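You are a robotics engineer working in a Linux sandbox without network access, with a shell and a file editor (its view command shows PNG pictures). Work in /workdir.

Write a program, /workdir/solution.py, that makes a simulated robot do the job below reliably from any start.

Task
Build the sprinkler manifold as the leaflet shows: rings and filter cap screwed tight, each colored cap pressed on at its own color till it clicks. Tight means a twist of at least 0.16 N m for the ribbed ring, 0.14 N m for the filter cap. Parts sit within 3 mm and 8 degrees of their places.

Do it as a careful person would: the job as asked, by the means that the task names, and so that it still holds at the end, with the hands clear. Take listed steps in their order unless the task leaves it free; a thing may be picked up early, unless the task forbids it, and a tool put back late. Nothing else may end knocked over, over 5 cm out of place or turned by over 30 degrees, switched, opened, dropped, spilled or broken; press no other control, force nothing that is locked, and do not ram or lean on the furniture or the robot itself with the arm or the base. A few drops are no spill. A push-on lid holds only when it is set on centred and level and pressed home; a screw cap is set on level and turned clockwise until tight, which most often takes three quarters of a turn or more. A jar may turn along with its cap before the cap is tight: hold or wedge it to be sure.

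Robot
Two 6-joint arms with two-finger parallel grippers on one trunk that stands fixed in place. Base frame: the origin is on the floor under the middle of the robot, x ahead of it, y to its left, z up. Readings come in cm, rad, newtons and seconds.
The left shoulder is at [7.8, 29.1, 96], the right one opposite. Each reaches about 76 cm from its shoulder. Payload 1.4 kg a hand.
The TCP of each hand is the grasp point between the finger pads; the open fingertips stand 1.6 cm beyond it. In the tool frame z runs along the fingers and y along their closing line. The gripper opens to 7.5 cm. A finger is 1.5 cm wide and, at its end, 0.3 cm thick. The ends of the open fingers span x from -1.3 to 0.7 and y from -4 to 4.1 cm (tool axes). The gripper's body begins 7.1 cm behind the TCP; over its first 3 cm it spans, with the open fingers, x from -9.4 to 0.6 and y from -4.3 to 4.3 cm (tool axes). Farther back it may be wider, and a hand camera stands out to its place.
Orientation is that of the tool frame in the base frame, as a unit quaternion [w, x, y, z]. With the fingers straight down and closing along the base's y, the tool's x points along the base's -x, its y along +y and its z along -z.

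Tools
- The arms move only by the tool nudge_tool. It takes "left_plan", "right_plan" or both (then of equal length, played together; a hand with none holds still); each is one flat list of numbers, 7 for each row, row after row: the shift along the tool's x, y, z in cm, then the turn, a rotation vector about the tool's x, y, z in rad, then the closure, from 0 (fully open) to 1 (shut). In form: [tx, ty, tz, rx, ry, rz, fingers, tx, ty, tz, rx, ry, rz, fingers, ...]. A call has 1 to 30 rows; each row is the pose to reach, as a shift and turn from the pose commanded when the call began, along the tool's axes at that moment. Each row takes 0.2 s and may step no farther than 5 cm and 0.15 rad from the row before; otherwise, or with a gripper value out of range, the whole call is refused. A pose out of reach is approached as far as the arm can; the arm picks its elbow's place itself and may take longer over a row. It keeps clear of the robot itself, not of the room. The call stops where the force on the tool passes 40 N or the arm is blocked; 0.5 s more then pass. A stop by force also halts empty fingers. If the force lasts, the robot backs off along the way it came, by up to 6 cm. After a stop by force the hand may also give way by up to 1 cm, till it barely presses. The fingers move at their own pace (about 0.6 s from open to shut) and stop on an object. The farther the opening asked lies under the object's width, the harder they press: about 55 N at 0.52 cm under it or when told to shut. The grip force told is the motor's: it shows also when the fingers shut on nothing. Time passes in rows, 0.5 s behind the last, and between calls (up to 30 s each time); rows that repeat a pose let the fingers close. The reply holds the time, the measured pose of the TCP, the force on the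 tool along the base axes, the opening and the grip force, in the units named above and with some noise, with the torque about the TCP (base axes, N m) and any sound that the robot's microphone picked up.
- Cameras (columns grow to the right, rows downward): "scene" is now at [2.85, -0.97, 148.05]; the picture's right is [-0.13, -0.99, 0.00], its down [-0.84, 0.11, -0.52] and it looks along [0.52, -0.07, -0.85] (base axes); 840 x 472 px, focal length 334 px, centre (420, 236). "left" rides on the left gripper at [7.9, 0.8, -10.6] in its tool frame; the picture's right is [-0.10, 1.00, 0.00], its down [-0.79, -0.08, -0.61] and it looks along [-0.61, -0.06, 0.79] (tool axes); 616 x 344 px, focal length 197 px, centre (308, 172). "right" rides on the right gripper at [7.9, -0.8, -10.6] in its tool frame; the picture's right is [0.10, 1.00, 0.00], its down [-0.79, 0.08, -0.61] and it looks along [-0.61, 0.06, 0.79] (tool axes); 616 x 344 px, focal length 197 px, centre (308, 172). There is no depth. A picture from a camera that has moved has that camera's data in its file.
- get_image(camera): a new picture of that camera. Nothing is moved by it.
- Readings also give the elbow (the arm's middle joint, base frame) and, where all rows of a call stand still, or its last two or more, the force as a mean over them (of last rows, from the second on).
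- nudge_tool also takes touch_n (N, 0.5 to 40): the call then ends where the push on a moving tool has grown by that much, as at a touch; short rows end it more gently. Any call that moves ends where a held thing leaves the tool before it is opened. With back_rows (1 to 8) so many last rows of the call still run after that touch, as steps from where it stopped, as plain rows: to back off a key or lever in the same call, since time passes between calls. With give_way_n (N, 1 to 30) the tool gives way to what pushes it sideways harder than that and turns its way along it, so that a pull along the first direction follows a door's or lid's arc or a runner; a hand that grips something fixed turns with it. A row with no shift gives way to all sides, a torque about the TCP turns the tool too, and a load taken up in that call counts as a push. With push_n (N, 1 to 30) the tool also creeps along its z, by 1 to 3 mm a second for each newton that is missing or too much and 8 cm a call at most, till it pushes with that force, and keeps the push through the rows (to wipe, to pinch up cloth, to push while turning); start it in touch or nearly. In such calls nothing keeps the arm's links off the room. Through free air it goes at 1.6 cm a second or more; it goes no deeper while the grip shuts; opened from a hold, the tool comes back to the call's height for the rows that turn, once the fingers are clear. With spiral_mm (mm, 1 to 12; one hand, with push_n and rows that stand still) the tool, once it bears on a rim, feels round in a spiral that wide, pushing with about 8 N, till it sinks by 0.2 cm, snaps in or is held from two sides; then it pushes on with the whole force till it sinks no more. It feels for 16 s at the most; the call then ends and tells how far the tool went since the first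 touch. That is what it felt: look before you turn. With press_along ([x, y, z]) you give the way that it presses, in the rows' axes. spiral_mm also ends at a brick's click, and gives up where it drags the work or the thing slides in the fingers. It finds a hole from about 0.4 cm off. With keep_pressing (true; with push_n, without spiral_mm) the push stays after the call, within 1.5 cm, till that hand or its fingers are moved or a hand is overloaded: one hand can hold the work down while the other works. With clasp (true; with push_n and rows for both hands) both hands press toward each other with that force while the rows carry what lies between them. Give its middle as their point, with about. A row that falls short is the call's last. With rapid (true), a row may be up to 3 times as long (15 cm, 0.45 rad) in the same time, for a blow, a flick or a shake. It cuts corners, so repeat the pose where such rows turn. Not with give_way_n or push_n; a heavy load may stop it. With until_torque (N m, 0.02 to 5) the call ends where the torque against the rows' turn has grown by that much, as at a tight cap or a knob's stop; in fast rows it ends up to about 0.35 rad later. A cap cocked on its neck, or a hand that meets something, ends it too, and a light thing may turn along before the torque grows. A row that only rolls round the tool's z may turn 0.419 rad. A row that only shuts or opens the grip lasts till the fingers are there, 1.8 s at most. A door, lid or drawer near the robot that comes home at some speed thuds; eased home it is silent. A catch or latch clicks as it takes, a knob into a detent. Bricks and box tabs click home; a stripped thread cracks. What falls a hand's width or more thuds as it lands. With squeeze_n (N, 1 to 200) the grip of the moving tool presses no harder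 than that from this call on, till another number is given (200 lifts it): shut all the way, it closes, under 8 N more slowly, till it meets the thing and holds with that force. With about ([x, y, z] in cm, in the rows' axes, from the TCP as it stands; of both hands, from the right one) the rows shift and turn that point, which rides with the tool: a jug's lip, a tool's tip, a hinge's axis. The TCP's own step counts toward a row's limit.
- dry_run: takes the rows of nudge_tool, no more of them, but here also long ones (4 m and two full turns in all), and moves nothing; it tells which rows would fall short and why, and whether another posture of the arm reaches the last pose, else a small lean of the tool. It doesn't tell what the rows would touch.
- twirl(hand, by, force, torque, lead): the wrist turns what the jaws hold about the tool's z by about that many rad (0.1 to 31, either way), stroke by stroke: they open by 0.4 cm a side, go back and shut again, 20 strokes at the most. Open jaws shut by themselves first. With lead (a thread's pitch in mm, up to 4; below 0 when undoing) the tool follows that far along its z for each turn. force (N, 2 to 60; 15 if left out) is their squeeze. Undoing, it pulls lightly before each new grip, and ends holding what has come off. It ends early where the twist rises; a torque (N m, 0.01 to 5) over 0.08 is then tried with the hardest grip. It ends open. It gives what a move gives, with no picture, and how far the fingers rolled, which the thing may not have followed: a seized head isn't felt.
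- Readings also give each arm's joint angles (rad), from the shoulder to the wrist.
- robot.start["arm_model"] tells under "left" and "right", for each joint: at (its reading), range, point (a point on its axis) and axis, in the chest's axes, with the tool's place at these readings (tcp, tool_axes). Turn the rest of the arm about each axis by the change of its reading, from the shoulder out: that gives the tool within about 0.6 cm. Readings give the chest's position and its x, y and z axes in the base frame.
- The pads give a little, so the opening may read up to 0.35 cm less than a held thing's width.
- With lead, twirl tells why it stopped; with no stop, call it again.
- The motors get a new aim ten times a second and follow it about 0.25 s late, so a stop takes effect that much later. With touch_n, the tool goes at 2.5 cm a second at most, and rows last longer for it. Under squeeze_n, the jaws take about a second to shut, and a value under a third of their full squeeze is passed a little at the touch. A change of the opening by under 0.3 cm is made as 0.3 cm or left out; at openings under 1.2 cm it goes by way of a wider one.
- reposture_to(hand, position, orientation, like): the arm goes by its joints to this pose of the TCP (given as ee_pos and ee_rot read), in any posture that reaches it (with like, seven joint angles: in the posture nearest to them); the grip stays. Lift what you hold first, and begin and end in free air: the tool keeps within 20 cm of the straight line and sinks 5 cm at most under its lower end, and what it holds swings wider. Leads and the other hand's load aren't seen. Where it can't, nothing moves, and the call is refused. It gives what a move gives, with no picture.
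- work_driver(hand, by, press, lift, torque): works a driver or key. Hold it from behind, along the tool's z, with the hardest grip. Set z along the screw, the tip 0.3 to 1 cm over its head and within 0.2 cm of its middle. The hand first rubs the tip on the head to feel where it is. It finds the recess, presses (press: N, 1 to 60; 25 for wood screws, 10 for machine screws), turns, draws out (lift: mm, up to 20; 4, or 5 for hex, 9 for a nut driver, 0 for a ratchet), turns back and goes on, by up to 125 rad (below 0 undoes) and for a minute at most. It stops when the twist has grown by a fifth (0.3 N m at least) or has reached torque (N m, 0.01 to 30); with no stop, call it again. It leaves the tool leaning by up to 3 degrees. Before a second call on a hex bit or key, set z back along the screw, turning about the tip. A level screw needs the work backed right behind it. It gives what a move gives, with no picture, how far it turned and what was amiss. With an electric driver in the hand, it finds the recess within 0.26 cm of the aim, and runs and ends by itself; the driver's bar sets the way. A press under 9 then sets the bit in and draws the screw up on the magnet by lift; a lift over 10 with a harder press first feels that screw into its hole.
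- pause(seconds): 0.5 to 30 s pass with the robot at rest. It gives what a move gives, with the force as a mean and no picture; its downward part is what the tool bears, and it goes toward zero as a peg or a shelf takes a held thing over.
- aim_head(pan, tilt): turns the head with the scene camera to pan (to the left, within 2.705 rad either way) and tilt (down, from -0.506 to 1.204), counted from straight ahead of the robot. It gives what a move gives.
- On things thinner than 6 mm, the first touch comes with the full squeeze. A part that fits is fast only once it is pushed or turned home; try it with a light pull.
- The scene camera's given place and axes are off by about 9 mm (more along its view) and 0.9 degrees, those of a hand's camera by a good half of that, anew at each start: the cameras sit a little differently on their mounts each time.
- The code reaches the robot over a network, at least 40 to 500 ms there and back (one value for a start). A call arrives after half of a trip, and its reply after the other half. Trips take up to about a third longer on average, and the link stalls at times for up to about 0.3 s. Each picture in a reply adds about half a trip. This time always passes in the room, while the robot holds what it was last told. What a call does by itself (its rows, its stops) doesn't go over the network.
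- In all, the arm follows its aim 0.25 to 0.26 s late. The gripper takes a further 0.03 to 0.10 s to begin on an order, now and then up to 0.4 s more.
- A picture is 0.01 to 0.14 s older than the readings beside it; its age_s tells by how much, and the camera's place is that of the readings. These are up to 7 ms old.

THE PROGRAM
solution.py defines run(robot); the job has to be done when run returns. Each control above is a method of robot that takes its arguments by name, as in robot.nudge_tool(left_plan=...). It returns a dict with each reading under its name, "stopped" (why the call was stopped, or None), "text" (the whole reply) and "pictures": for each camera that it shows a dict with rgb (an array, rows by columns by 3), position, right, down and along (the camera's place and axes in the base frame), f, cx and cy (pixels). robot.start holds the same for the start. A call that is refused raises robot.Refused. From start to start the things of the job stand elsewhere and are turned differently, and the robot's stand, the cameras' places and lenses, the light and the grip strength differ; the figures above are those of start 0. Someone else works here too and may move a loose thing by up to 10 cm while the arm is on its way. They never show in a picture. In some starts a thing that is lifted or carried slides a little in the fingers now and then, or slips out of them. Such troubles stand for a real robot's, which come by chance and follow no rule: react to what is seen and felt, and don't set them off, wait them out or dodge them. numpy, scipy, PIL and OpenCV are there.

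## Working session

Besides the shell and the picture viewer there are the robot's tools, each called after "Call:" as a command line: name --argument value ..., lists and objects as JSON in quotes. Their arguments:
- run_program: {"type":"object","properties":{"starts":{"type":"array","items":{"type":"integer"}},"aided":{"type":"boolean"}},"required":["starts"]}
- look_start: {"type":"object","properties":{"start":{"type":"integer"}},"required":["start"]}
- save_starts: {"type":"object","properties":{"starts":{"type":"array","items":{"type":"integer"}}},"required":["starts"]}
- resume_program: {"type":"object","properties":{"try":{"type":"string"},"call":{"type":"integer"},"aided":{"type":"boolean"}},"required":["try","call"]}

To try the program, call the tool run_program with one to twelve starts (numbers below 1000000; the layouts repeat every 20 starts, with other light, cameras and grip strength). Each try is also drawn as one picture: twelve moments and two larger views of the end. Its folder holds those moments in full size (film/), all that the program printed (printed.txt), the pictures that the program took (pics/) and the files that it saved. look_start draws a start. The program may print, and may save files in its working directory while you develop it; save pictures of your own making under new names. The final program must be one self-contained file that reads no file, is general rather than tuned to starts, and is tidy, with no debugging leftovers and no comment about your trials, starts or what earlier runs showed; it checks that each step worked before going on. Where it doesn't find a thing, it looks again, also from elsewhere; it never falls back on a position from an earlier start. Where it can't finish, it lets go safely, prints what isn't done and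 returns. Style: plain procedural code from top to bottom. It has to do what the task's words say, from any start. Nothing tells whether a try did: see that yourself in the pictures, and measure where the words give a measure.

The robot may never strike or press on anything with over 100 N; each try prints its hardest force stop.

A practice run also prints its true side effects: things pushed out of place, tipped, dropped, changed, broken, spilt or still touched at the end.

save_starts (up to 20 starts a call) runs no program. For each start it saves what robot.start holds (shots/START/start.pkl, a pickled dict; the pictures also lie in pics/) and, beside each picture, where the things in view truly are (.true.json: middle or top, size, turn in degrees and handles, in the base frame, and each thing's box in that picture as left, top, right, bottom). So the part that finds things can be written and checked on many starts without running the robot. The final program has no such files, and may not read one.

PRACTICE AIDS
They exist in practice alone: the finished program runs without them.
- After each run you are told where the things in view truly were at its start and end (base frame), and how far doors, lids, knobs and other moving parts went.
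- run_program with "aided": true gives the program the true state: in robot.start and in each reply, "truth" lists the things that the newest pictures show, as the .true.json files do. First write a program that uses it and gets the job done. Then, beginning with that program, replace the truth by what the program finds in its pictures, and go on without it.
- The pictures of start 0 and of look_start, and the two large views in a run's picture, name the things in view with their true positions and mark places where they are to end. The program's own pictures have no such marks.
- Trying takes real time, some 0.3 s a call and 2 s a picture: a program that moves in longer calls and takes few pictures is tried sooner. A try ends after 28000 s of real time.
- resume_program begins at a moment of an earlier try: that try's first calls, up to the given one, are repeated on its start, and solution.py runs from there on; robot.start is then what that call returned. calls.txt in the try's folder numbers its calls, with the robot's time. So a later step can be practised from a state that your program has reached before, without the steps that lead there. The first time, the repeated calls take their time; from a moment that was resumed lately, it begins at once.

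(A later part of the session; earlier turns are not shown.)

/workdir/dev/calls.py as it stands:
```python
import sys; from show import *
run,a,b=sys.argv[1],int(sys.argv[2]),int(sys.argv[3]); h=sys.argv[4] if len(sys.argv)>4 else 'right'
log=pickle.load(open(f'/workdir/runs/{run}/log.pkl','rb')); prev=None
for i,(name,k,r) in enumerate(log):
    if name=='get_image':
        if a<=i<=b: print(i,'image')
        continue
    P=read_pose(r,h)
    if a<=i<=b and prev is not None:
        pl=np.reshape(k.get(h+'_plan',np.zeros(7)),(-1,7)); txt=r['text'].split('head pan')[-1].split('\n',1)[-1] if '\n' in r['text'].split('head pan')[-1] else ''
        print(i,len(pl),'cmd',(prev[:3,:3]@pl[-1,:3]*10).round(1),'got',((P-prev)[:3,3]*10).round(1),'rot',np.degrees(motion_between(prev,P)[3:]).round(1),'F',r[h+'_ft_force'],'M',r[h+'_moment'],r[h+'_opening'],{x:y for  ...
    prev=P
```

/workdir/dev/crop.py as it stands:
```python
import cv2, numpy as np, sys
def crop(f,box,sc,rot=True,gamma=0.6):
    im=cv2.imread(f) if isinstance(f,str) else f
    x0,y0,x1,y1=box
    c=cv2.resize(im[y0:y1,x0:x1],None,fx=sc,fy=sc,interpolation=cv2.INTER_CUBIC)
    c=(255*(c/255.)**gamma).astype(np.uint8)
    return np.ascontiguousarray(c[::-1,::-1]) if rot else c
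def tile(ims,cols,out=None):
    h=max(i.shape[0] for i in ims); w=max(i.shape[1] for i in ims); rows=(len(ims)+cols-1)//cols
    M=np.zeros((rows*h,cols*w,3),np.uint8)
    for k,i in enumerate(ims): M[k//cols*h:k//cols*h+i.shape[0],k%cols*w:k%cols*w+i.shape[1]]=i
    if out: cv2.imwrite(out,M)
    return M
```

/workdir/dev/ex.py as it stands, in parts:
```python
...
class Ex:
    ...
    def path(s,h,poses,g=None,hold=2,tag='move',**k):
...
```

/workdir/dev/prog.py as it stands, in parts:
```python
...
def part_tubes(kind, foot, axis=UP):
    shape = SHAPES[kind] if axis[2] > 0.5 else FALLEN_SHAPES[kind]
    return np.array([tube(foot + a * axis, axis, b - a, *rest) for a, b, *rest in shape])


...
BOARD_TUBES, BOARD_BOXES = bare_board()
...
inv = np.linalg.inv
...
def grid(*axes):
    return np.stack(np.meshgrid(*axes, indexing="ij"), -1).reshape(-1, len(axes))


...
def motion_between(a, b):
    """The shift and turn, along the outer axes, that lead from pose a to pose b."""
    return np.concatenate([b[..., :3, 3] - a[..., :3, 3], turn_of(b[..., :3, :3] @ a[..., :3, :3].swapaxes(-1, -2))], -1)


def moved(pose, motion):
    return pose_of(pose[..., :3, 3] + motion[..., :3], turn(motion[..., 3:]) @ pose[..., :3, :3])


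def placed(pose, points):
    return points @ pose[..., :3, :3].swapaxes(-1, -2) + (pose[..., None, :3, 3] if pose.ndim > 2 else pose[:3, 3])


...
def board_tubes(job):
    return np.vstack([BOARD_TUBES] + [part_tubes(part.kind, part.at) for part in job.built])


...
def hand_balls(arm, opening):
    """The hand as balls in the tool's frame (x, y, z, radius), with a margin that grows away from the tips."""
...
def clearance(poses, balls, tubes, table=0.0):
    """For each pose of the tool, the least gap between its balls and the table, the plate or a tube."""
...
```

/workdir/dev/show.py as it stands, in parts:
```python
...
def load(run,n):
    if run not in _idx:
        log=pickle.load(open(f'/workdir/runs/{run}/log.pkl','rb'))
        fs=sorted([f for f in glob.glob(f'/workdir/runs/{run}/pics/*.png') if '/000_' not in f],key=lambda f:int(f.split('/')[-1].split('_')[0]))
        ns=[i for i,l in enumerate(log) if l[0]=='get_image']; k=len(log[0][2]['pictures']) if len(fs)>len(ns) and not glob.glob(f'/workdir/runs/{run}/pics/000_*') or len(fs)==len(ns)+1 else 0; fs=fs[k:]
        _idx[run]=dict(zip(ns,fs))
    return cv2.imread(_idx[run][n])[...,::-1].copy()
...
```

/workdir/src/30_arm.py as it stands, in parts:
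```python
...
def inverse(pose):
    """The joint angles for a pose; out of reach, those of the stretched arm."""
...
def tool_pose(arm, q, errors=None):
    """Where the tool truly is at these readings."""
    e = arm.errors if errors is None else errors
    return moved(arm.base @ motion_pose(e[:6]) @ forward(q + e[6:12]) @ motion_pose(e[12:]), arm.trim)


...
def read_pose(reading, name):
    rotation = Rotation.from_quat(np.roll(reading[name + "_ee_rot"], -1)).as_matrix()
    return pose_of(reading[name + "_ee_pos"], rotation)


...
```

```bash
cd /workdir && awk '$1>=60 && $1<=350' runs/051_start409/notes.txt | grep -vE " (route|renew|above|seen|likeness) " | cut -c1-170 | head -90
```

```text
61 held screen [ 1.45 13.22  7.34] d [-0.14 -0.07  0.07] [ 0.2 -0.1 -0. ] 205 0.83
84 placed screen [ 1.6  13.3   2.29] d [-0.   -0.01 -0.01] [0. 0. 0.] 152 0.9
84 == checkpoint 1 t 137.1
84 take diaphragm right [-7.69 29.1   0.  ] 0.5
86 table diaphragm [-8.09 29.05  0.42] d [-0.24 -0.21  0.42] [0. 0. 0.] 280 1.0
96 touch diaphragm -0.84 [2. 2. 6.] -0.36 0.5
100 table diaphragm [-7.85 29.52 -0.14] d [-0.19  0.02 -0.14] [-0. -0.  0.] 2 0.01
100 recover 2.38 None
103 stock [('red cap', -19, -19), ('blue cap', -15, -15), ('filter cap', 7, 28), ('yellow cap', -20, -8), ('ring', -3, -29), ('coil', -18, -42), ('coil', -13, -36), ('rin
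103 take diaphragm right [-12.33  38.58   0.  ] 0.65
110 examined diaphragm 3 [0. 0. 1.] 4.4183024852923865 [0.93 0.95 4.42]
112 table diaphragm [-12.44  38.38   0.38] d [-0.34 -0.53  0.38] [ 0.  0. -0.] 292 1.0
122 touch diaphragm -0.48 [-6. -7.  7.] -0.33 0.65
127 table diaphragm [-12.43  38.42   0.37] d [-0.25 -0.34  0.37] [ 0. -0. -0.] 329 0.97
131 table diaphragm [-12.41  38.36   0.16] d [-0.23 -0.41  0.16] [ 0. -0. -0.] 299 0.98
134 table diaphragm [-12.38  38.31   0.14] d [-0.18 -0.36  0.14] [ 0. -0.  0.] 259 0.96
137 held diaphragm [-12.1   38.67   1.67] d [ 0.18  0.21 -0.13] [ 1.5 -0.9  0. ] 215 1.0
139 held diaphragm [1.47 4.48 7.43] d [ 0.22  0.07 -0.1 ] [ 0.2 -0.9  0. ] 188 0.97
158 placed diaphragm [1.53 4.25 5.23] d [-0.07 -0.06  0.03] [ 0. -0.  0.] 176 0.85
158 == checkpoint 2 t 242.4
158 take diaphragm right [-2.73 32.07  0.  ] 0.75
164 examined diaphragm 3 [0. 0. 1.] 4.4585611158716585 [1.26 1.26 4.46]
166 table diaphragm [-3.13 31.84  0.36] d [-0.4  -0.37  0.36] [ 0. -0. -0.] 299 0.99
175 touch diaphragm -0.4 [-1. -1.  7.] -0.31 0.76
180 table diaphragm [-3.17 31.95  0.27] d [-0.33 -0.18  0.27] [ 0. -0. -0.] 329 0.97
185 table diaphragm [-3.08 32.03  0.06] d [-0.16 -0.15  0.06] [ 0. -0. -0.] 178 0.97
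190 table diaphragm [-3.24 32.06  0.12] d [-0.28 -0.08  0.12] [ 0. -0.  0.] 169 0.97
195 table diaphragm [-3.23 32.02  0.07] d [-0.19 -0.16  0.07] [ 0. -0. -0.] 164 0.95
198 held diaphragm [-3.   32.39  1.61] d [ 0.38  0.34 -0.16] [ 1.2 -1.4  0. ] 163 0.96
200 held diaphragm [ 1.62 -4.09  7.35] d [ 0.34  0.03 -0.1 ] [ 0.1 -1.  -0. ] 148 0.96
219 placed diaphragm [ 1.67 -4.39  5.21] d [ 0.07 -0.    0.01] [-0. -0. -0.] 115 0.83
219 == checkpoint 3 t 319.3
219 plan rake 0.14420987379900493 right [14.5   7.75  0.  ] [-1.45 -1.38  0.  ]
221 rake [14.58  7.95  0.  ] [11.86  6.74  6.73]
221 table diaphragm [14.22  8.07  0.47] d [-0.36  0.11  0.47] [-0. -0.  0.] 268 0.99
224 rake [14.41  7.82  0.  ] [14.69  8.05  4.26]
224 table diaphragm [14.26  8.03  0.33] d [-0.15  0.21  0.33] [-0.  0.  0.] 321 0.99
227 raked [14.8   7.64  2.14] [14.59  7.94  3.34] [-7.3 -2.3  2.8]
231 stock [('red cap', -19, -19), ('blue cap', -15, -15), ('yellow cap', -20, -7), ('filter cap', 7, 28), ('ring', -3, -29), ('coil', -18, -42), ('coil', -13, -36), ('bon
231 plan rake 0.4127161401150905 right [14.34  7.67  0.  ] [-0.97 -0.26  0.  ]
234 rake [14.17  7.72  0.  ] [11.42  6.64  6.85]
234 table diaphragm [13.98  7.8   0.41] d [-0.18  0.08  0.41] [-0. -0.  0.] 270 1.0
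236 rake [14.23  7.7   0.  ] [14.28  7.8   4.35]
236 table diaphragm [14.01  7.83  0.29] d [-0.22  0.13  0.29] [-0. -0. -0.] 316 1.0
239 raked [14.92  7.91  2.11] [14.32  7.77  3.34] [1.5 0.2 0.9]
243 stock [('red cap', -19, -19), ('blue cap', -14, -15), ('yellow cap', -20, -8), ('filter cap', 7, 28), ('ring', -3, -29), ('coil', -18, -42), ('bonnet', -13, 50), ('co
243 take diaphragm right [14.34  7.67  0.  ] 0.85
250 examined diaphragm 3 [-0.   -0.7  -0.71] 1.0736586148544314 [1.51 2.11 2.46]
250 turn up diaphragm left -inf [-0.8 -0.8] [-17.38  25.35   1.91]
252 recover 7.5 None
253 stock [('red cap', -19, -19), ('blue cap', -14, -15), ('yellow cap', -20, -8), ('filter cap', 7, 28), ('ring', -3, -29), ('coil', -18, -42), ('coil', -13, -36), ('bon
253 take diaphragm right [14.34  7.67  0.  ] 0.85
260 examined diaphragm 2 [-0.   -0.7  -0.71] 0.5104747042362358 [0.98 1.41 1.65]
260 turn up diaphragm left -inf [-0.8 -0.8] [-17.38  25.35   1.91]
262 recover 7.5 None
263 stock [('red cap', -19, -19), ('blue cap', -15, -15), ('filter cap', 7, 28), ('yellow cap', -20, -7), ('ring', -3, -29), ('bonnet', -13, 50), ('coil', -18, -42), ('co
263 take diaphragm right [14.34  7.67  0.  ] 0.85
270 examined diaphragm 3 [-0.61  0.35 -0.71] 2.1583774984597466 [2.12 2.16 2.21]
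270 turn up diaphragm left -inf [-0.8 -0.8] [-17.38  25.35   1.91]
272 recover 7.5 None
273 stock [('red cap', -19, -19), ('blue cap', -14, -15), ('yellow cap', -20, -8), ('filter cap', 7, 28), ('ring', -3, -29), ('coil', -18, -42), ('coil', -13, -36), ('bon
273 plan rake 0.5650759239158124 right [14.31  7.46  0.  ] [-0.97 -0.25  0.  ]
276 rake [14.41  7.72  0.  ] [11.48  6.57  7.  ]
276 table diaphragm [14.01  7.82  0.41] d [-0.4   0.09  0.41] [-0. -0. -0.] 264 0.99
278 rake [14.15  7.59  0.  ] [14.52  7.43  4.47]
278 table diaphragm [14.01  7.81  0.33] d [-0.14  0.22  0.33] [-0.  0.  0.] 322 0.99
281 raked [14.92  7.91  2.09] [14.34  7.73  3.34] [ 8.2  1.3 -0.8]
285 stock [('red cap', -19, -19), ('blue cap', -14, -15), ('filter cap', 7, 28), ('yellow cap', -20, -8), ('ring', -3, -29), ('coil', -18, -42), ('coil', -13, -36), ('bon
285 take diaphragm right [14.31  7.46  0.  ] 0.85
292 examined diaphragm 3 [-0.61  0.35 -0.71] 1.6871080246849735 [1.75 2.46 2.61]
292 turn up diaphragm left -inf [-0.8 -0.8] [-17.38  25.35   1.91]
294 recover 7.48 None
295 stock [('red cap', -19, -19), ('blue cap', -15, -15), ('filter cap', 7, 28), ('yellow cap', -20, -7), ('ring', -3, -29), ('coil', -18, -42), ('coil', -13, -36), ('bon
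295 take diaphragm right [14.34  7.67  0.  ] 0.85
302 examined diaphragm 0 [0. 0. 1.] 0 [0]
304 table diaphragm [13.94  7.43  0.26] d [-0.4  -0.24  0.26] [ 0. -0. -0.] 276 0.99
308 table diaphragm [14.14  7.55  0.  ] d [0. 0. 0.] [0. 0. 0.] 0 0.0
312 table diaphragm [14.14  7.55  0.  ] d [0. 0. 0.] [0. 0. 0.] 0 0.0
315 held diaphragm [14.11  7.58  1.77] d [0. 0. 0.] [0. 0. 0.] 0 0.0
317 held diaphragm [  1.74 -13.13   7.16] d [ 0.45 -0.01 -0.2 ] [ 0.2 -1.6  0. ] 108 0.92
335 placed diaphragm [  1.71 -13.15   5.2 ] d [ 0.11 -0.06  0.  ] [-0. -0. -0.] 60 0.76
335 == checkpoint 4 t 545.8
335 take spring right [-14.23  -6.37   0.  ] 0.4
337 table spring [-14.18  -6.36   0.03] d [0.05 0.01 0.03] [-0. -0.  0.] 48 0.77
345 touch spring 0.02 [-3. -0.  7.] 0.04 0.4
347 table spring [-14.2   -6.48  -0.01] d [-0.04 -0.12 -0.01] [-0. -0.  0.] 70 0.95
350 table spring [-14.12  -6.55  -0.01] d [ 0.07 -0.09 -0.01] [-0. -0.  0.] 64 0.81
```

```bash
cd /workdir && awk '$1>=250 && $1<=440' runs/051_start401/notes.txt | grep -vE " (route|renew|above|seen|likeness) " | cut -c1-170 | head -60; echo; awk '$1>=300 && $1<=360' runs/051_start407/notes.txt | grep -vE " (route|renew|above|seen|likeness) " | cut -c1-170 | head -30
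```

```text
252 placed diaphragm [  1.56 -13.1    5.22] d [-0.04 -0.01  0.02] [ 0. -0. -0.] 218 0.83
252 == checkpoint 4 t 362.8
252 take spring right [-14.69  26.98   0.  ] 0.25
254 table spring [-14.63  27.15   0.06] d [0.06 0.17 0.06] [ 0. -0.  0.] 41 0.69
262 touch spring -0.18 [-3. -4.  5.] -0.07 0.24
265 table spring [-14.57  27.32  -0.02] d [-0.01  0.08 -0.02] [0. 0. 0.] 59 0.82
268 table spring [-14.59  27.29   0.05] d [-0.01  0.    0.05] [ 0.  0. -0.] 68 0.87
271 held spring [-14.41  27.22   1.73] d [ 0.01 -0.06 -0.11] [ 0.1 -0.1 -0. ] 27 0.9
293 placed spring [1.54 4.35 5.5 ] d [0.03 0.04 0.  ] [0. 0. 0.] 43 0.83
293 == checkpoint 5 t 415.1
293 stage spring [-17.   18.5   0. ] 2.55
294 take spring left [ 4.73 25.71  0.  ] 0.45
296 recover 3.4 None
298 stock [('red cap', -15, -19), ('yellow cap', -14, -12), ('blue cap', -19, -11), ('filter cap', 18, 23), ('coil', 9, -40), ('bonnet', -16, 10), ('ring', 2, -32), ('bon
298 take spring right [ 3.23 33.68  0.  ] 0.85
305 examined spring 2 [0. 0. 1.] 2.663889762221496 [1.86 1.9  2.66]
307 table spring [ 3.17 33.89  0.06] d [0.09 0.06 0.06] [ 0.  0. -0.] 54 0.76
317 touch spring -0.12 [-1. -1.  6.] -0.08 0.86
322 table spring [ 3.41 33.93 -0.03] d [ 0.13 -0.07 -0.03] [-0.  0.  0.] 67 0.88
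327 table spring [ 3.51 33.81  0.09] d [ 0.17 -0.08  0.09] [ 0.  0. -0.] 60 0.81
332 table spring [ 3.47 33.69 -0.04] d [ 0.1  -0.06 -0.04] [ 0.  0. -0.] 46 0.6
337 table spring [ 3.44 33.73 -0.02] d [ 0.02  0.03 -0.02] [-0.  0. -0.] 45 0.58
340 held spring [ 3.66 33.8   1.64] d [ 0.06 -0.01  0.04] [ 0.2 -0.2 -0. ] 20 0.53
354 !! False stopped in row 3 (right hand): it sank and bears again, or is held from two sides; the commanded pose is now the measured one 'stopped in row 3 (right hand):
358 placed spring [ 1.56 -4.43  5.5 ] d [-0.  0. -0.] [-0. -0.  0.] 8 0.32
358 == checkpoint 6 t 515.2
358 stage spring [-17.   18.5   0. ] 1.93789814837871
358 take spring right [14.25  9.75  0.  ] 0.75
365 examined spring 2 [0. 1. 0.] 1.7823762953369582 [1.77 1.78 1.84]
365 turn up spring left -inf [-0.8 -0.8] [-6.26 58.29  1.91]
367 recover 7.48 None
368 stock [('red cap', -15, -18), ('yellow cap', -14, -12), ('blue cap', -19, -11), ('filter cap', 18, 23), ('coil', 9, -40), ('bonnet', -16, 10), ('bonnet', -4, 31), ('r
368 stage spring [-17.   18.5   0. ] 1.93789814837871
368 take spring right [14.25  9.75  0.  ] 0.75
375 examined spring 2 [0. 0. 1.] 1.8278688524590163 [1.63 1.66 1.83]
377 table spring [13.92  9.92  0.08] d [0.08 0.01 0.08] [0. 0. 0.] 46 0.68
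380 !! False stopped in row 3 (right hand): the arm was blocked (hand on something outside); the commanded pose is now the measured one 'stopped in row 3 (right hand): th
380 touch spring 2.48 [ 0.  1. 25.] -0.01 0.74
383 table spring [12.3   9.67  0.  ] d [0. 0. 0.] [0. 0. 0.] 0 0.0
388 table spring [12.3   9.67  0.  ] d [0. 0. 0.] [0. 0. 0.] 0 0.0
392 table spring [12.3   9.67  0.  ] d [0. 0. 0.] [0. 0. 0.] 0 0.0
394 table spring [12.3   9.67  0.  ] d [0. 0. 0.] [0. 0. 0.] 0 0.0
397 recover 1.6 None
401 stock [('red cap', -15, -19), ('yellow cap', -14, -12), ('blue cap', -19, -11), ('filter cap', 18, 23), ('coil', 9, -40), ('bonnet', -16, 10), ('bonnet', -4, 31), ('r
401 take spring right [14.25  9.75  0.  ] 0.8
408 examined spring 2 [0. 0. 1.] 1.8943395351322128 [1.55 1.64 1.89]
410 table spring [14.13  9.99 -0.05] d [ 0.02  0.06 -0.05] [-0. -0.  0.] 64 0.94
413 table spring [14.08  9.95  0.  ] d [0. 0. 0.] [0. 0. 0.] 0 0.0
415 table spring [14.08  9.95  0.  ] d [0. 0. 0.] [0. 0. 0.] 0 0.0
418 held spring [14.18 10.    1.76] d [-0.04  0.03 -0.05] [-0.  0.  0.] 14 0.93
437 placed spring [  1.5  -13.21   5.5 ] d [-0.06 -0.11 -0.  ] [-0. -0.  0.] 11 0.39
437 == checkpoint 7 t 637.6
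437 take bonnet right [-16.29  10.07   0.  ] 0.25
439 table bonnet [-16.34  10.04   0.01] d [-0.06 -0.03  0.01] [-0. -0. -0.] 120 1.0

300 table spring [-11.01  21.58   0.  ] d [-0.01  0.04  0.  ] [ 0.  0. -0.] 66 0.78
303 held spring [-10.67  21.14   1.87] d [0.15 0.02 0.08] [ 0.  -0.1  0. ] 28 0.85
317 !! False stopped in row 3 (right hand): it sank and bears again, or is held from two sides; the commanded pose is now the measured one 'stopped in row 3 (right hand):
322 placed spring [ 1.79 -4.37  5.51] d [0.15 0.07 0.01] [ 0. -0. -0.] 23 0.51
322 == checkpoint 6 t 517.5
322 stage spring [-18.5 -40.    0. ] 1.9740045661403975
322 take spring right [13.25  0.5   0.  ] 0.7
325 table spring [12.63  0.76 -0.06] d [-0.02 -0.   -0.06] [ 0. -0. -0.] 31 0.57
327 table spring [12.56  0.75  0.  ] d [0. 0. 0.] [0. 0. 0.] 0 0.0
329 table spring [12.56  0.75  0.  ] d [0. 0. 0.] [0. 0. 0.] 0 0.0
332 recover 1.61 None
334 stock [('red cap', -15, -17), ('blue cap', -18, -12), ('yellow cap', -16, 0), ('ring', 14, -25), ('bonnet', -10, 30), ('ring', 3, -26), ('ring', -10, -23), ('bonnet',
334 stage spring [-17.  20.   0.] 1.687886242263992
334 take spring right [14.2   0.29  0.  ] 0.75
341 examined spring 1 [0. 0. 1.] 0.7617346660158006 [0.6  0.71 0.76]
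343 table spring [14.14  0.7   0.05] d [ 0.14 -0.05  0.05] [0. 0. 0.] 52 0.71
352 touch spring -0.23 [-4. -1.  6.] -0.13 0.75
354 table spring [14.37  0.71  0.  ] d [0. 0. 0.] [0. 0. 0.] 0 0.0
356 table spring [14.37  0.71  0.  ] d [0. 0. 0.] [0. 0. 0.] 0 0.0
359 held spring [14.47  0.65  2.04] d [ 0.1  -0.04  0.24] [-0.   0.1  0. ] 16 0.59
```

```bash
cd /workdir && grep -hE "plan rake|raked" runs/051_start4*/notes.txt | cut -c1-150; cd dev; python3 calls.py 051_start409 222 229 right 100 | cut -c1-250; python3 calls.py 051_start401 376 384 right 100 | cut -c1-250;  python3 - <<'E'
from show import *
import pickle
log=pickle.load(open('/workdir/runs/051_start409/log.pkl','rb'))
for i in range(224,229):
    if 'push_n' in log[i][1]: print(i,log[i][1]['press_along'],np.reshape(log[i][1]['right_plan'],(-1,7))[[0,-1]],log[i][2]['text'][-400:])
N=pickle.load(open('/workdir/runs/051_start401/notes.pkl','rb'))
ims=[]
for d in N:
    if d['tag']=='table' and 370<d['n']<395:
        print(d['n'],d['tool'][:3,3],d['tool'][:3,2],d['tool'][:3,1],d['opening'],d['cam'][:3,3])
        ims.append(load('051_start401',d['n'])[::-1,::-1,::-1])
cv2.imwrite('/tmp/a.png',np.hstack(ims[0:2]))
E
```

```text
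431 plan rake 0.9639395020742016 left [24.31 39.35  0.  ] [-3.99  0.3   0.  ]
440 raked [22.9  39.51  3.  ] [25.46 39.66  3.74] [-1.9  0.7  0.7]
500 plan rake 0.3595032886676092 left [24.54 28.03  0.  ] [-6.82  1.56  0.  ]
510 raked [18.78 29.43  3.04] [24.59 28.31  3.66] [0.6 0.8 0.4]
568 plan rake 1.1114416200352935 left [17.94 22.61  0.  ] [-3.71  1.48  0.  ]
579 raked [16.86 23.55  3.26] [18.63 22.4   4.34] [-4.9  2.1  3.3]
1109 plan rake 1.1088775105380564 right [ 17.85 -37.86   0.  ] [-3.86  1.06  0.  ]
1117 raked [ 16.21 -37.14   3.68] [ 18.39 -37.95   4.24] [-3.3  1.6  2.3]
182 plan rake 0.5788556243054049 left [27.06 28.3   0.  ] [-7.66  2.3   0.  ]
191 raked [19.65 31.34  1.99] [26.03 29.26  2.77] [-3.1  1.5  0.3]
490 plan rake 0.8770033331320569 left [24.31 29.82  0.  ] [-4.9   1.01  0.  ]
500 raked [21.01 30.34  2.89] [24.23 29.63  3.61] [ 2.4 -0.7  0.2]
219 plan rake 0.14420987379900493 right [14.5   7.75  0.  ] [-1.45 -1.38  0.  ]
227 raked [14.8   7.64  2.14] [14.59  7.94  3.34] [-7.3 -2.3  2.8]
231 plan rake 0.4127161401150905 right [14.34  7.67  0.  ] [-0.97 -0.26  0.  ]
239 raked [14.92  7.91  2.11] [14.32  7.77  3.34] [1.5 0.2 0.9]
273 plan rake 0.5650759239158124 right [14.31  7.46  0.  ] [-0.97 -0.25  0.  ]
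281 raked [14.92  7.91  2.09] [14.34  7.73  3.34] [ 8.2  1.3 -0.8]
419 plan rake 0.8931845396486953 right [15.89 -0.1   0.  ] [-0.99 -0.15  0.  ]
428 raked [16.85  0.03  2.32] [15.86  0.21  3.28] [ 3.9 -0.1 -1.5]
432 plan rake 1.0305422370215591 right [15.25  0.    0.  ] [-0.99 -0.15  0.  ]
439 raked [16.38  0.11  2.05] [15.59  0.2   3.42] [-8.3 -0.9  2. ]
1165 plan rake 1.0133728169689935 right [ 14.5  -39.48   0.  ] [-4.58  2.    0.  ]
1172 raked [ 11.69 -38.16   3.62] [ 14.79 -39.31   4.27] [ 2.4 -0.8 -1.3]
481 plan rake 1.131606050759584 left [23.81 25.31  0.  ] [-3.93  0.75  0.  ]
490 raked [22.56 25.07  2.84] [24.32 24.94  3.87] [-1.5  0.   1.1]
222 7 cmd [ 28.5  11.9 -24.5] got [ 27.6  14.9 -23.3] rot [ 0.2 -0.2  0.2] F [-4.4, -1.0, 1.3] M [0.01, -0.02, -0.01] 0.0  
223 3 cmd [-0.2 -0.8 -0.2] got [ 0.3 -0.8  0.5] rot [-0.1  0.  -0.1] F [-4.6, -1.4, 0.3] M [-0.01, -0.01, 0.01] 0.0  
224 image
225 5 cmd [-1.1  0.6 -7.7] got [-1.7 -0.3 -8.3] rot [ 0.4 -0.1 -0. ] F [-1.5, 0.2, 1.1] M [-0.01, -0.02, 0.01] 0.0  
226 26 cmd [-14.6 -14.1  -0.1] got [  0.6  -4.8 -14.9] rot [ 3.1 -4.6 -0.1] F [2.2, 3.0, 8.1] M [-0.22, 0.62, -0.04] 0.0 {'push_n': 1, 'press_along': [0.006093379173762451, -0.6437890339248448, 0.7651787703068866]} 
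227 1 cmd [0. 0. 0.] got [0.9 1.2 2.8] rot [ 0.6 -0.3  0. ] F [-7.3, -2.3, 2.8] M [-0.03, 0.01, -0.01] 0.0 {'hand': 'right', 'position': [71.95999999999998, -10.920000000000005, 76.28], 'like': [0.208, 1.346, 0.0, 0.834, 0.155, 1.531, 1.569], 'orient
228 8 cmd [-0.  -1.  49.9] got [-0.2  0.6 45. ] rot [-0.3  0.4  0.1] F [0.3, 0.3, -1.4] M [0.05, -0.03, 0.01] 0.0  
229 17 cmd [-158.7 -371.4  129.5] got [-158.7 -369.6  128.8] rot [-21.2  19.1  -5.7] F [-2.4, 1.2, -1.2] M [0.01, 0.0, -0.03] 0.0  
376 7 cmd [-1.5  2.9 33.2] got [-3.5  2.6 32. ] rot [0.3 0.1 0.5] F [-1.5, -0.9, 0.0] M [-0.04, 0.02, -0.01] 3.42  
377 image
378 7 cmd [ -1.4   2.5 -40.3] got [ -0.8   2.  -39.7] rot [ 0.4 -0.6  0.1] F [2.3, 0.1, 3.3] M [-0.12, 0.47, 0.04] 3.42  
379 4 cmd [  0.1   0.1 -17. ] got [-0.7 -0.6 -4.1] rot [-0.5  0.3 -0. ] F [-3.3, -1.2, 20.7] M [-0.76, 2.62, -0.16] 3.42  
380 3 cmd [ 0. -0. -2.] got [-0.3 -1.2  1.7] rot [-0.5  0.1  0.2] F [-0.9, -0.3, 2.1] M [-0.06, 0.01, -0.02] 3.42  stops so far: 1
stopped in row 3 : the arm was blocked (hand on something outside)
381 5 cmd [-16.   -0.8  19.9] got [-16.6  -0.8  15. ] rot [ 0.7 -0.2  0. ] F [3.8, 1.5, -0.1] M [-0.02, 0.0, -0.04] 3.42  stops so far: 1
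382 3 cmd [0.3 0.  2.4] got [0.5 0.  2.5] rot [ 0.1 -0.1  0. ] F [-0.8, -0.3, -1.0] M [-0.03, -0.02, 0.02] 3.42  stops so far: 1
383 image
384 5 cmd [ -0.2   0.1 -22.4] got [  0.4  -0.4 -19.6] rot [0. 0. 0.] F [-2.3, -0.9, 0.6] M [-0.01, 0.0, 0.03] 3.42  stops so far: 1
226 [0.006093379173762451, -0.6437890339248448, 0.7651787703068866] [[-0.    0.    0.   -0.   -0.    0.    1.  ]
 [-1.03 -1.33 -1.14  0.   -0.   -0.    1.  ]] 5, 7.13]
right_moment: [-0.22, 0.62, -0.04]
right_opening: 0.0
right_finger_force: 38.6
right_joint angles: [0.208, 1.346, 0.0, 0.834, 0.155, 1.531, 1.569]
right_elbow: [33.1, -24.3, 101.9]
right joints allow a turn about the tool's z of: [0.349, -0.873]
chest position: [-0.02, 0.01, 96.01]
chest axes: [[1.0, 0.0, 0.0001], [0.0, 1.0, -0.0001], [-0.0001, 0.0001, 1.0]]
head pan, tilt: [-0.25, 0.991]
377 [13.35  9.65  8.35] [ 0.67  0.08 -0.74] [-0.13  0.99 -0.  ] 3.42 [-0.42  7.69 11.24]
383 [11.55  9.53  3.95] [ 0.68  0.09 -0.73] [-0.13  0.99 -0.  ] 3.42 [-2.23  7.49  6.73]
388 [11.51  9.55  1.93] [ 0.68  0.09 -0.73] [-0.13  0.99 -0.  ] 3.42 [-2.27  7.51  4.71]
392 [11.63  9.56  2.02] [ 0.68  0.09 -0.73] [-0.13  0.99 -0.  ] 3.42 [-2.15  7.52  4.78]
394 [11.63  9.56  2.02] [ 0.68  0.09 -0.73] [-0.13  0.99 -0.  ] 3.42 [-2.15  7.52  4.78]
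```

View /tmp/a.png

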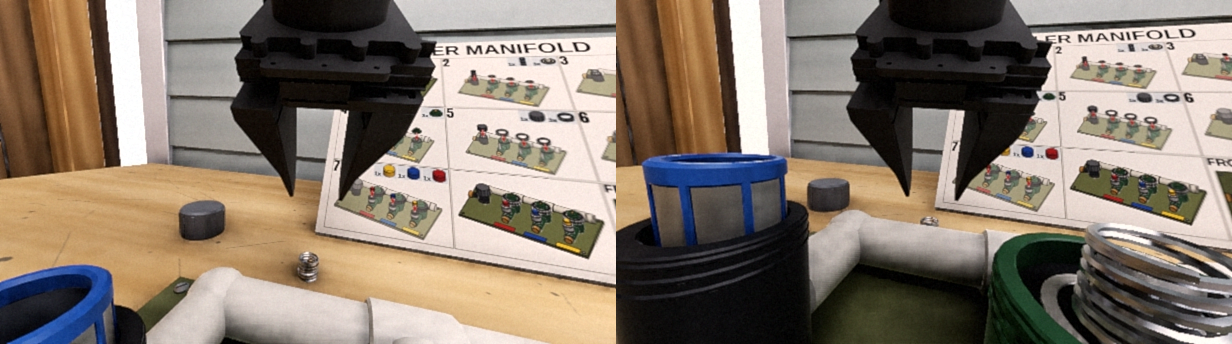

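```bash
cd /workdir/dev; python3 - <<'E'
from show import *
import pickle,glob
def ld(f):
    job,n=pickle.load(open(f,'rb')); return job
for r in sorted(glob.glob('/workdir/runs/051_start4*'))[:12]:
    job=ld(r+'/ck_0.pkl')
    print(r[-3:],*[(a.given_mount[:3,3],a.mount[:3,3]) for a in job.arms.values()])
job=ld('/workdir/runs/051_start401/ck_6.pkl'); arm=job.arms['right']
log=pickle.load(open('/workdir/runs/051_start401/log.pkl','rb'))
N=pickle.load(open('/workdir/runs/051_start401/notes.pkl','rb'))
d=[d for d in N if d['n']==377][0]
q0=inverse(inv(arm.origin)@read_pose(log[376][2],'right'))
for i in (378,379):
    q=inverse(inv(arm.origin)@read_pose(log[i][2],'right'))
    P=moved(d['tool'],motion_between(tool_pose(arm,q0),tool_pose(arm,q)))
    b=hand_balls(arm,3.42)
    g=[clearance(P[None],b[k:k+1],board_tubes(job))[0] for k in range(len(b))]
    k=np.argmin(g); print(i,P[:3,3],'gap',round(g[k],2),b[k],placed(P,b[k:k+1,:3]),'cam',(P@arm.mount)[:3,3],(P@arm.given_mount)[:3,3])
    m=arm.mount; arm.mount=arm.given_mount; print('  given',clearance(P[None],hand_balls(arm,3.42),board_tubes(job))); arm.mount=m
E
```

```text
400 (array([  7.96,   0.81, -10.66]), array([  7.17,   1.01, -10.47])) (array([  7.94,  -0.73, -10.57]), array([  8.07,  -1.18, -10.9 ]))
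401 (array([  7.92,   0.76, -10.7 ]), array([ 8.1 ,  0.66, -9.84])) (array([  7.93,  -0.75, -10.56]), array([  8.28,  -0.18, -11.54]))
402 (array([  7.93,   0.83, -10.73]), array([  8.53,   0.11, -11.1 ])) (array([  7.93,  -0.76, -10.55]), array([ 7.67, -0.91, -9.92]))
403 (array([  7.94,   0.77, -10.71]), array([  8.54,   0.39, -11.02])) (array([  7.94,  -0.81, -10.58]), array([ 7.82, -1.02, -9.86]))
404 (array([  7.92,   0.77, -10.69]), array([ 7.67,  0.66, -9.98])) (array([  7.93,  -0.73, -10.56]), array([  7.55,  -0.68, -10.16]))
405 (array([  7.93,   0.78, -10.71]), array([  7.54,   1.52, -10.37])) (array([  7.95,  -0.75, -10.58]), array([  8.31,  -0.48, -10.78]))
406 (array([  7.93,   0.76, -10.71]), array([  8.72,   0.99, -10.2 ])) (array([  7.95,  -0.78, -10.57]), array([  9.  ,  -0.84, -11.44]))
407 (array([  7.94,   0.76, -10.71]), array([  7.69,   0.69, -10.09])) (array([  7.95,  -0.77, -10.57]), array([  7.78,  -0.75, -10.25]))
408 (array([  7.97,   0.75, -10.67]), array([  7.32,   0.81, -10.1 ])) (array([  7.95,  -0.77, -10.59]), array([  8.4 ,  -0.95, -10.49]))
409 (array([  7.98,   0.83, -10.73]), array([  8.11,   1.35, -10.49])) (array([  7.94,  -0.73, -10.55]), array([  8.39,  -1.08, -11.1 ]))
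410 (array([  7.95,   0.8 , -10.74]), array([  8.33,   0.62, -10.7 ])) (array([  7.98,  -0.77, -10.55]), array([  8.6 ,  -0.93, -10.75]))
411 (array([  7.94,   0.77, -10.73]), array([  7.66,   0.89, -10.67])) (array([  7.98,  -0.79, -10.56]), array([  7.61,  -0.99, -10.14]))
378 [13.25  9.81  4.38] gap 0.86 [  9.24  -0.88 -11.88   0.95] [[-1.39  6.99  6.71]] cam [-0.55  7.81  7.11] [0.44 7.36 6.65]
  given [-0.25]
379 [13.18  9.75  3.97] gap 0.81 [  9.24  -0.88 -11.88   0.95] [[-1.44  6.97  6.41]] cam [-0.6   7.79  6.8 ] [0.39 7.33 6.33]
  given [-0.24]
```

```bash
cd /workdir/dev; python3 - <<'E'
from show import *
import pickle,glob,os
out=[]
for r in sorted(glob.glob('/workdir/runs/0[345]*_start*')):
    if not os.path.exists(r+'/notes.pkl') or not os.path.exists(r+'/ck_0.pkl'): continue
    try:
        job,_=pickle.load(open(r+'/ck_0.pkl','rb')); N=pickle.load(open(r+'/notes.pkl','rb'))
    except Exception as e: continue
    for d in N:
        if 'built' not in d: continue
        arm=job.arms[d['arm']]; tubes=np.vstack([BOARD_TUBES]+[part_tubes(k,a) for k,a in d['built']])
        if (d['tool']@arm.given_mount)[2,3]>11: continue
        g=[clearance(d['tool'][None],np.c_[placed(m, grid([-0.6, 0.6], [-0.6, 0.6], [-0.9, -2.1])), np.full(8, 0.95)],tubes)[0] for m in (arm.given_mount,d['mount'])]
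        out.append((g[0],g[1],r.split('/')[-1],d['n'],d['tag'],d['kind'],d['force'].round()))
print(len(out))
for o in sorted(out,key=lambda o:o[0])[:22]: print(round(o[0],2),round(o[1],2),*o[2:])
print()
for o in sorted(out,key=lambda o:o[1])[:12]: print(round(o[0],2),round(o[1],2),*o[2:])
E
```

```text
1219
-0.95 -0.95 036_start110 301 table spring [ 4.  1. -1.]
-0.95 -0.95 036_start110 306 table spring [-2.  0. 20.]
-0.95 -0.95 036_start110 311 table spring [-6. -1. 19.]
-0.95 -0.95 036_start110 316 table spring [-3. -0. 19.]
-0.21 -0.04 051_start401 388 table spring [-0. -0. -0.]
-0.17 0.39 051_start400 466 down bonnet [-1.  1.  3.]
-0.16 -0.01 051_start401 392 table spring [ 1. -0.  1.]
-0.16 -0.01 051_start401 394 table spring [1. 0. 1.]
-0.13 0.55 051_start409 42 held coil [ 1. -0. -2.]
-0.08 0.72 031_start7 335 table spring [-3. -0.  1.]
-0.08 0.52 041_start319 328 table spring [-4. -2.  1.]
-0.06 0.3 036_start113 885 table coil [-0. -0.  1.]
-0.05 0.53 051_start409 39 table coil [-1. -0.  1.]
-0.04 0.1 051_start410 340 table spring [-2. -1. -0.]
-0.03 0.53 051_start400 455 table bonnet [-2. -0.  0.]
-0.01 0.63 051_start409 36 table coil [-3. -0.  1.]
0.03 0.59 051_start400 452 table bonnet [-3. -0.  1.]
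0.07 0.04 036_start109 205 table diaphragm [ 3.  1. -0.]
0.12 1.04 031_start7 338 held spring [ 1. -0. -1.]
0.14 0.27 051_start401 418 held spring [ 2.  1. -2.]
0.15 0.11 036_start109 211 held diaphragm [ 4.  1. -2.]
0.15 0.31 031_start16 839 table ring [ 0. -0.  1.]

-0.95 -0.95 036_start110 301 table spring [ 4.  1. -1.]
-0.95 -0.95 036_start110 306 table spring [-2.  0. 20.]
-0.95 -0.95 036_start110 311 table spring [-6. -1. 19.]
-0.95 -0.95 036_start110 316 table spring [-3. -0. 19.]
0.43 -0.04 036_start112 307 table spring [-0. -0.  1.]
-0.21 -0.04 051_start401 388 table spring [-0. -0. -0.]
0.32 -0.02 051_start408 520 table bonnet [-3. -1.  0.]
-0.16 -0.01 051_start401 392 table spring [ 1. -0.  1.]
-0.16 -0.01 051_start401 394 table spring [1. 0. 1.]
0.34 -0.0 051_start408 525 table bonnet [-3. -1. -0.]
0.07 0.04 036_start109 205 table diaphragm [ 3.  1. -0.]
0.35 0.08 051_start409 308 table diaphragm [ 3.  0. -0.]
```

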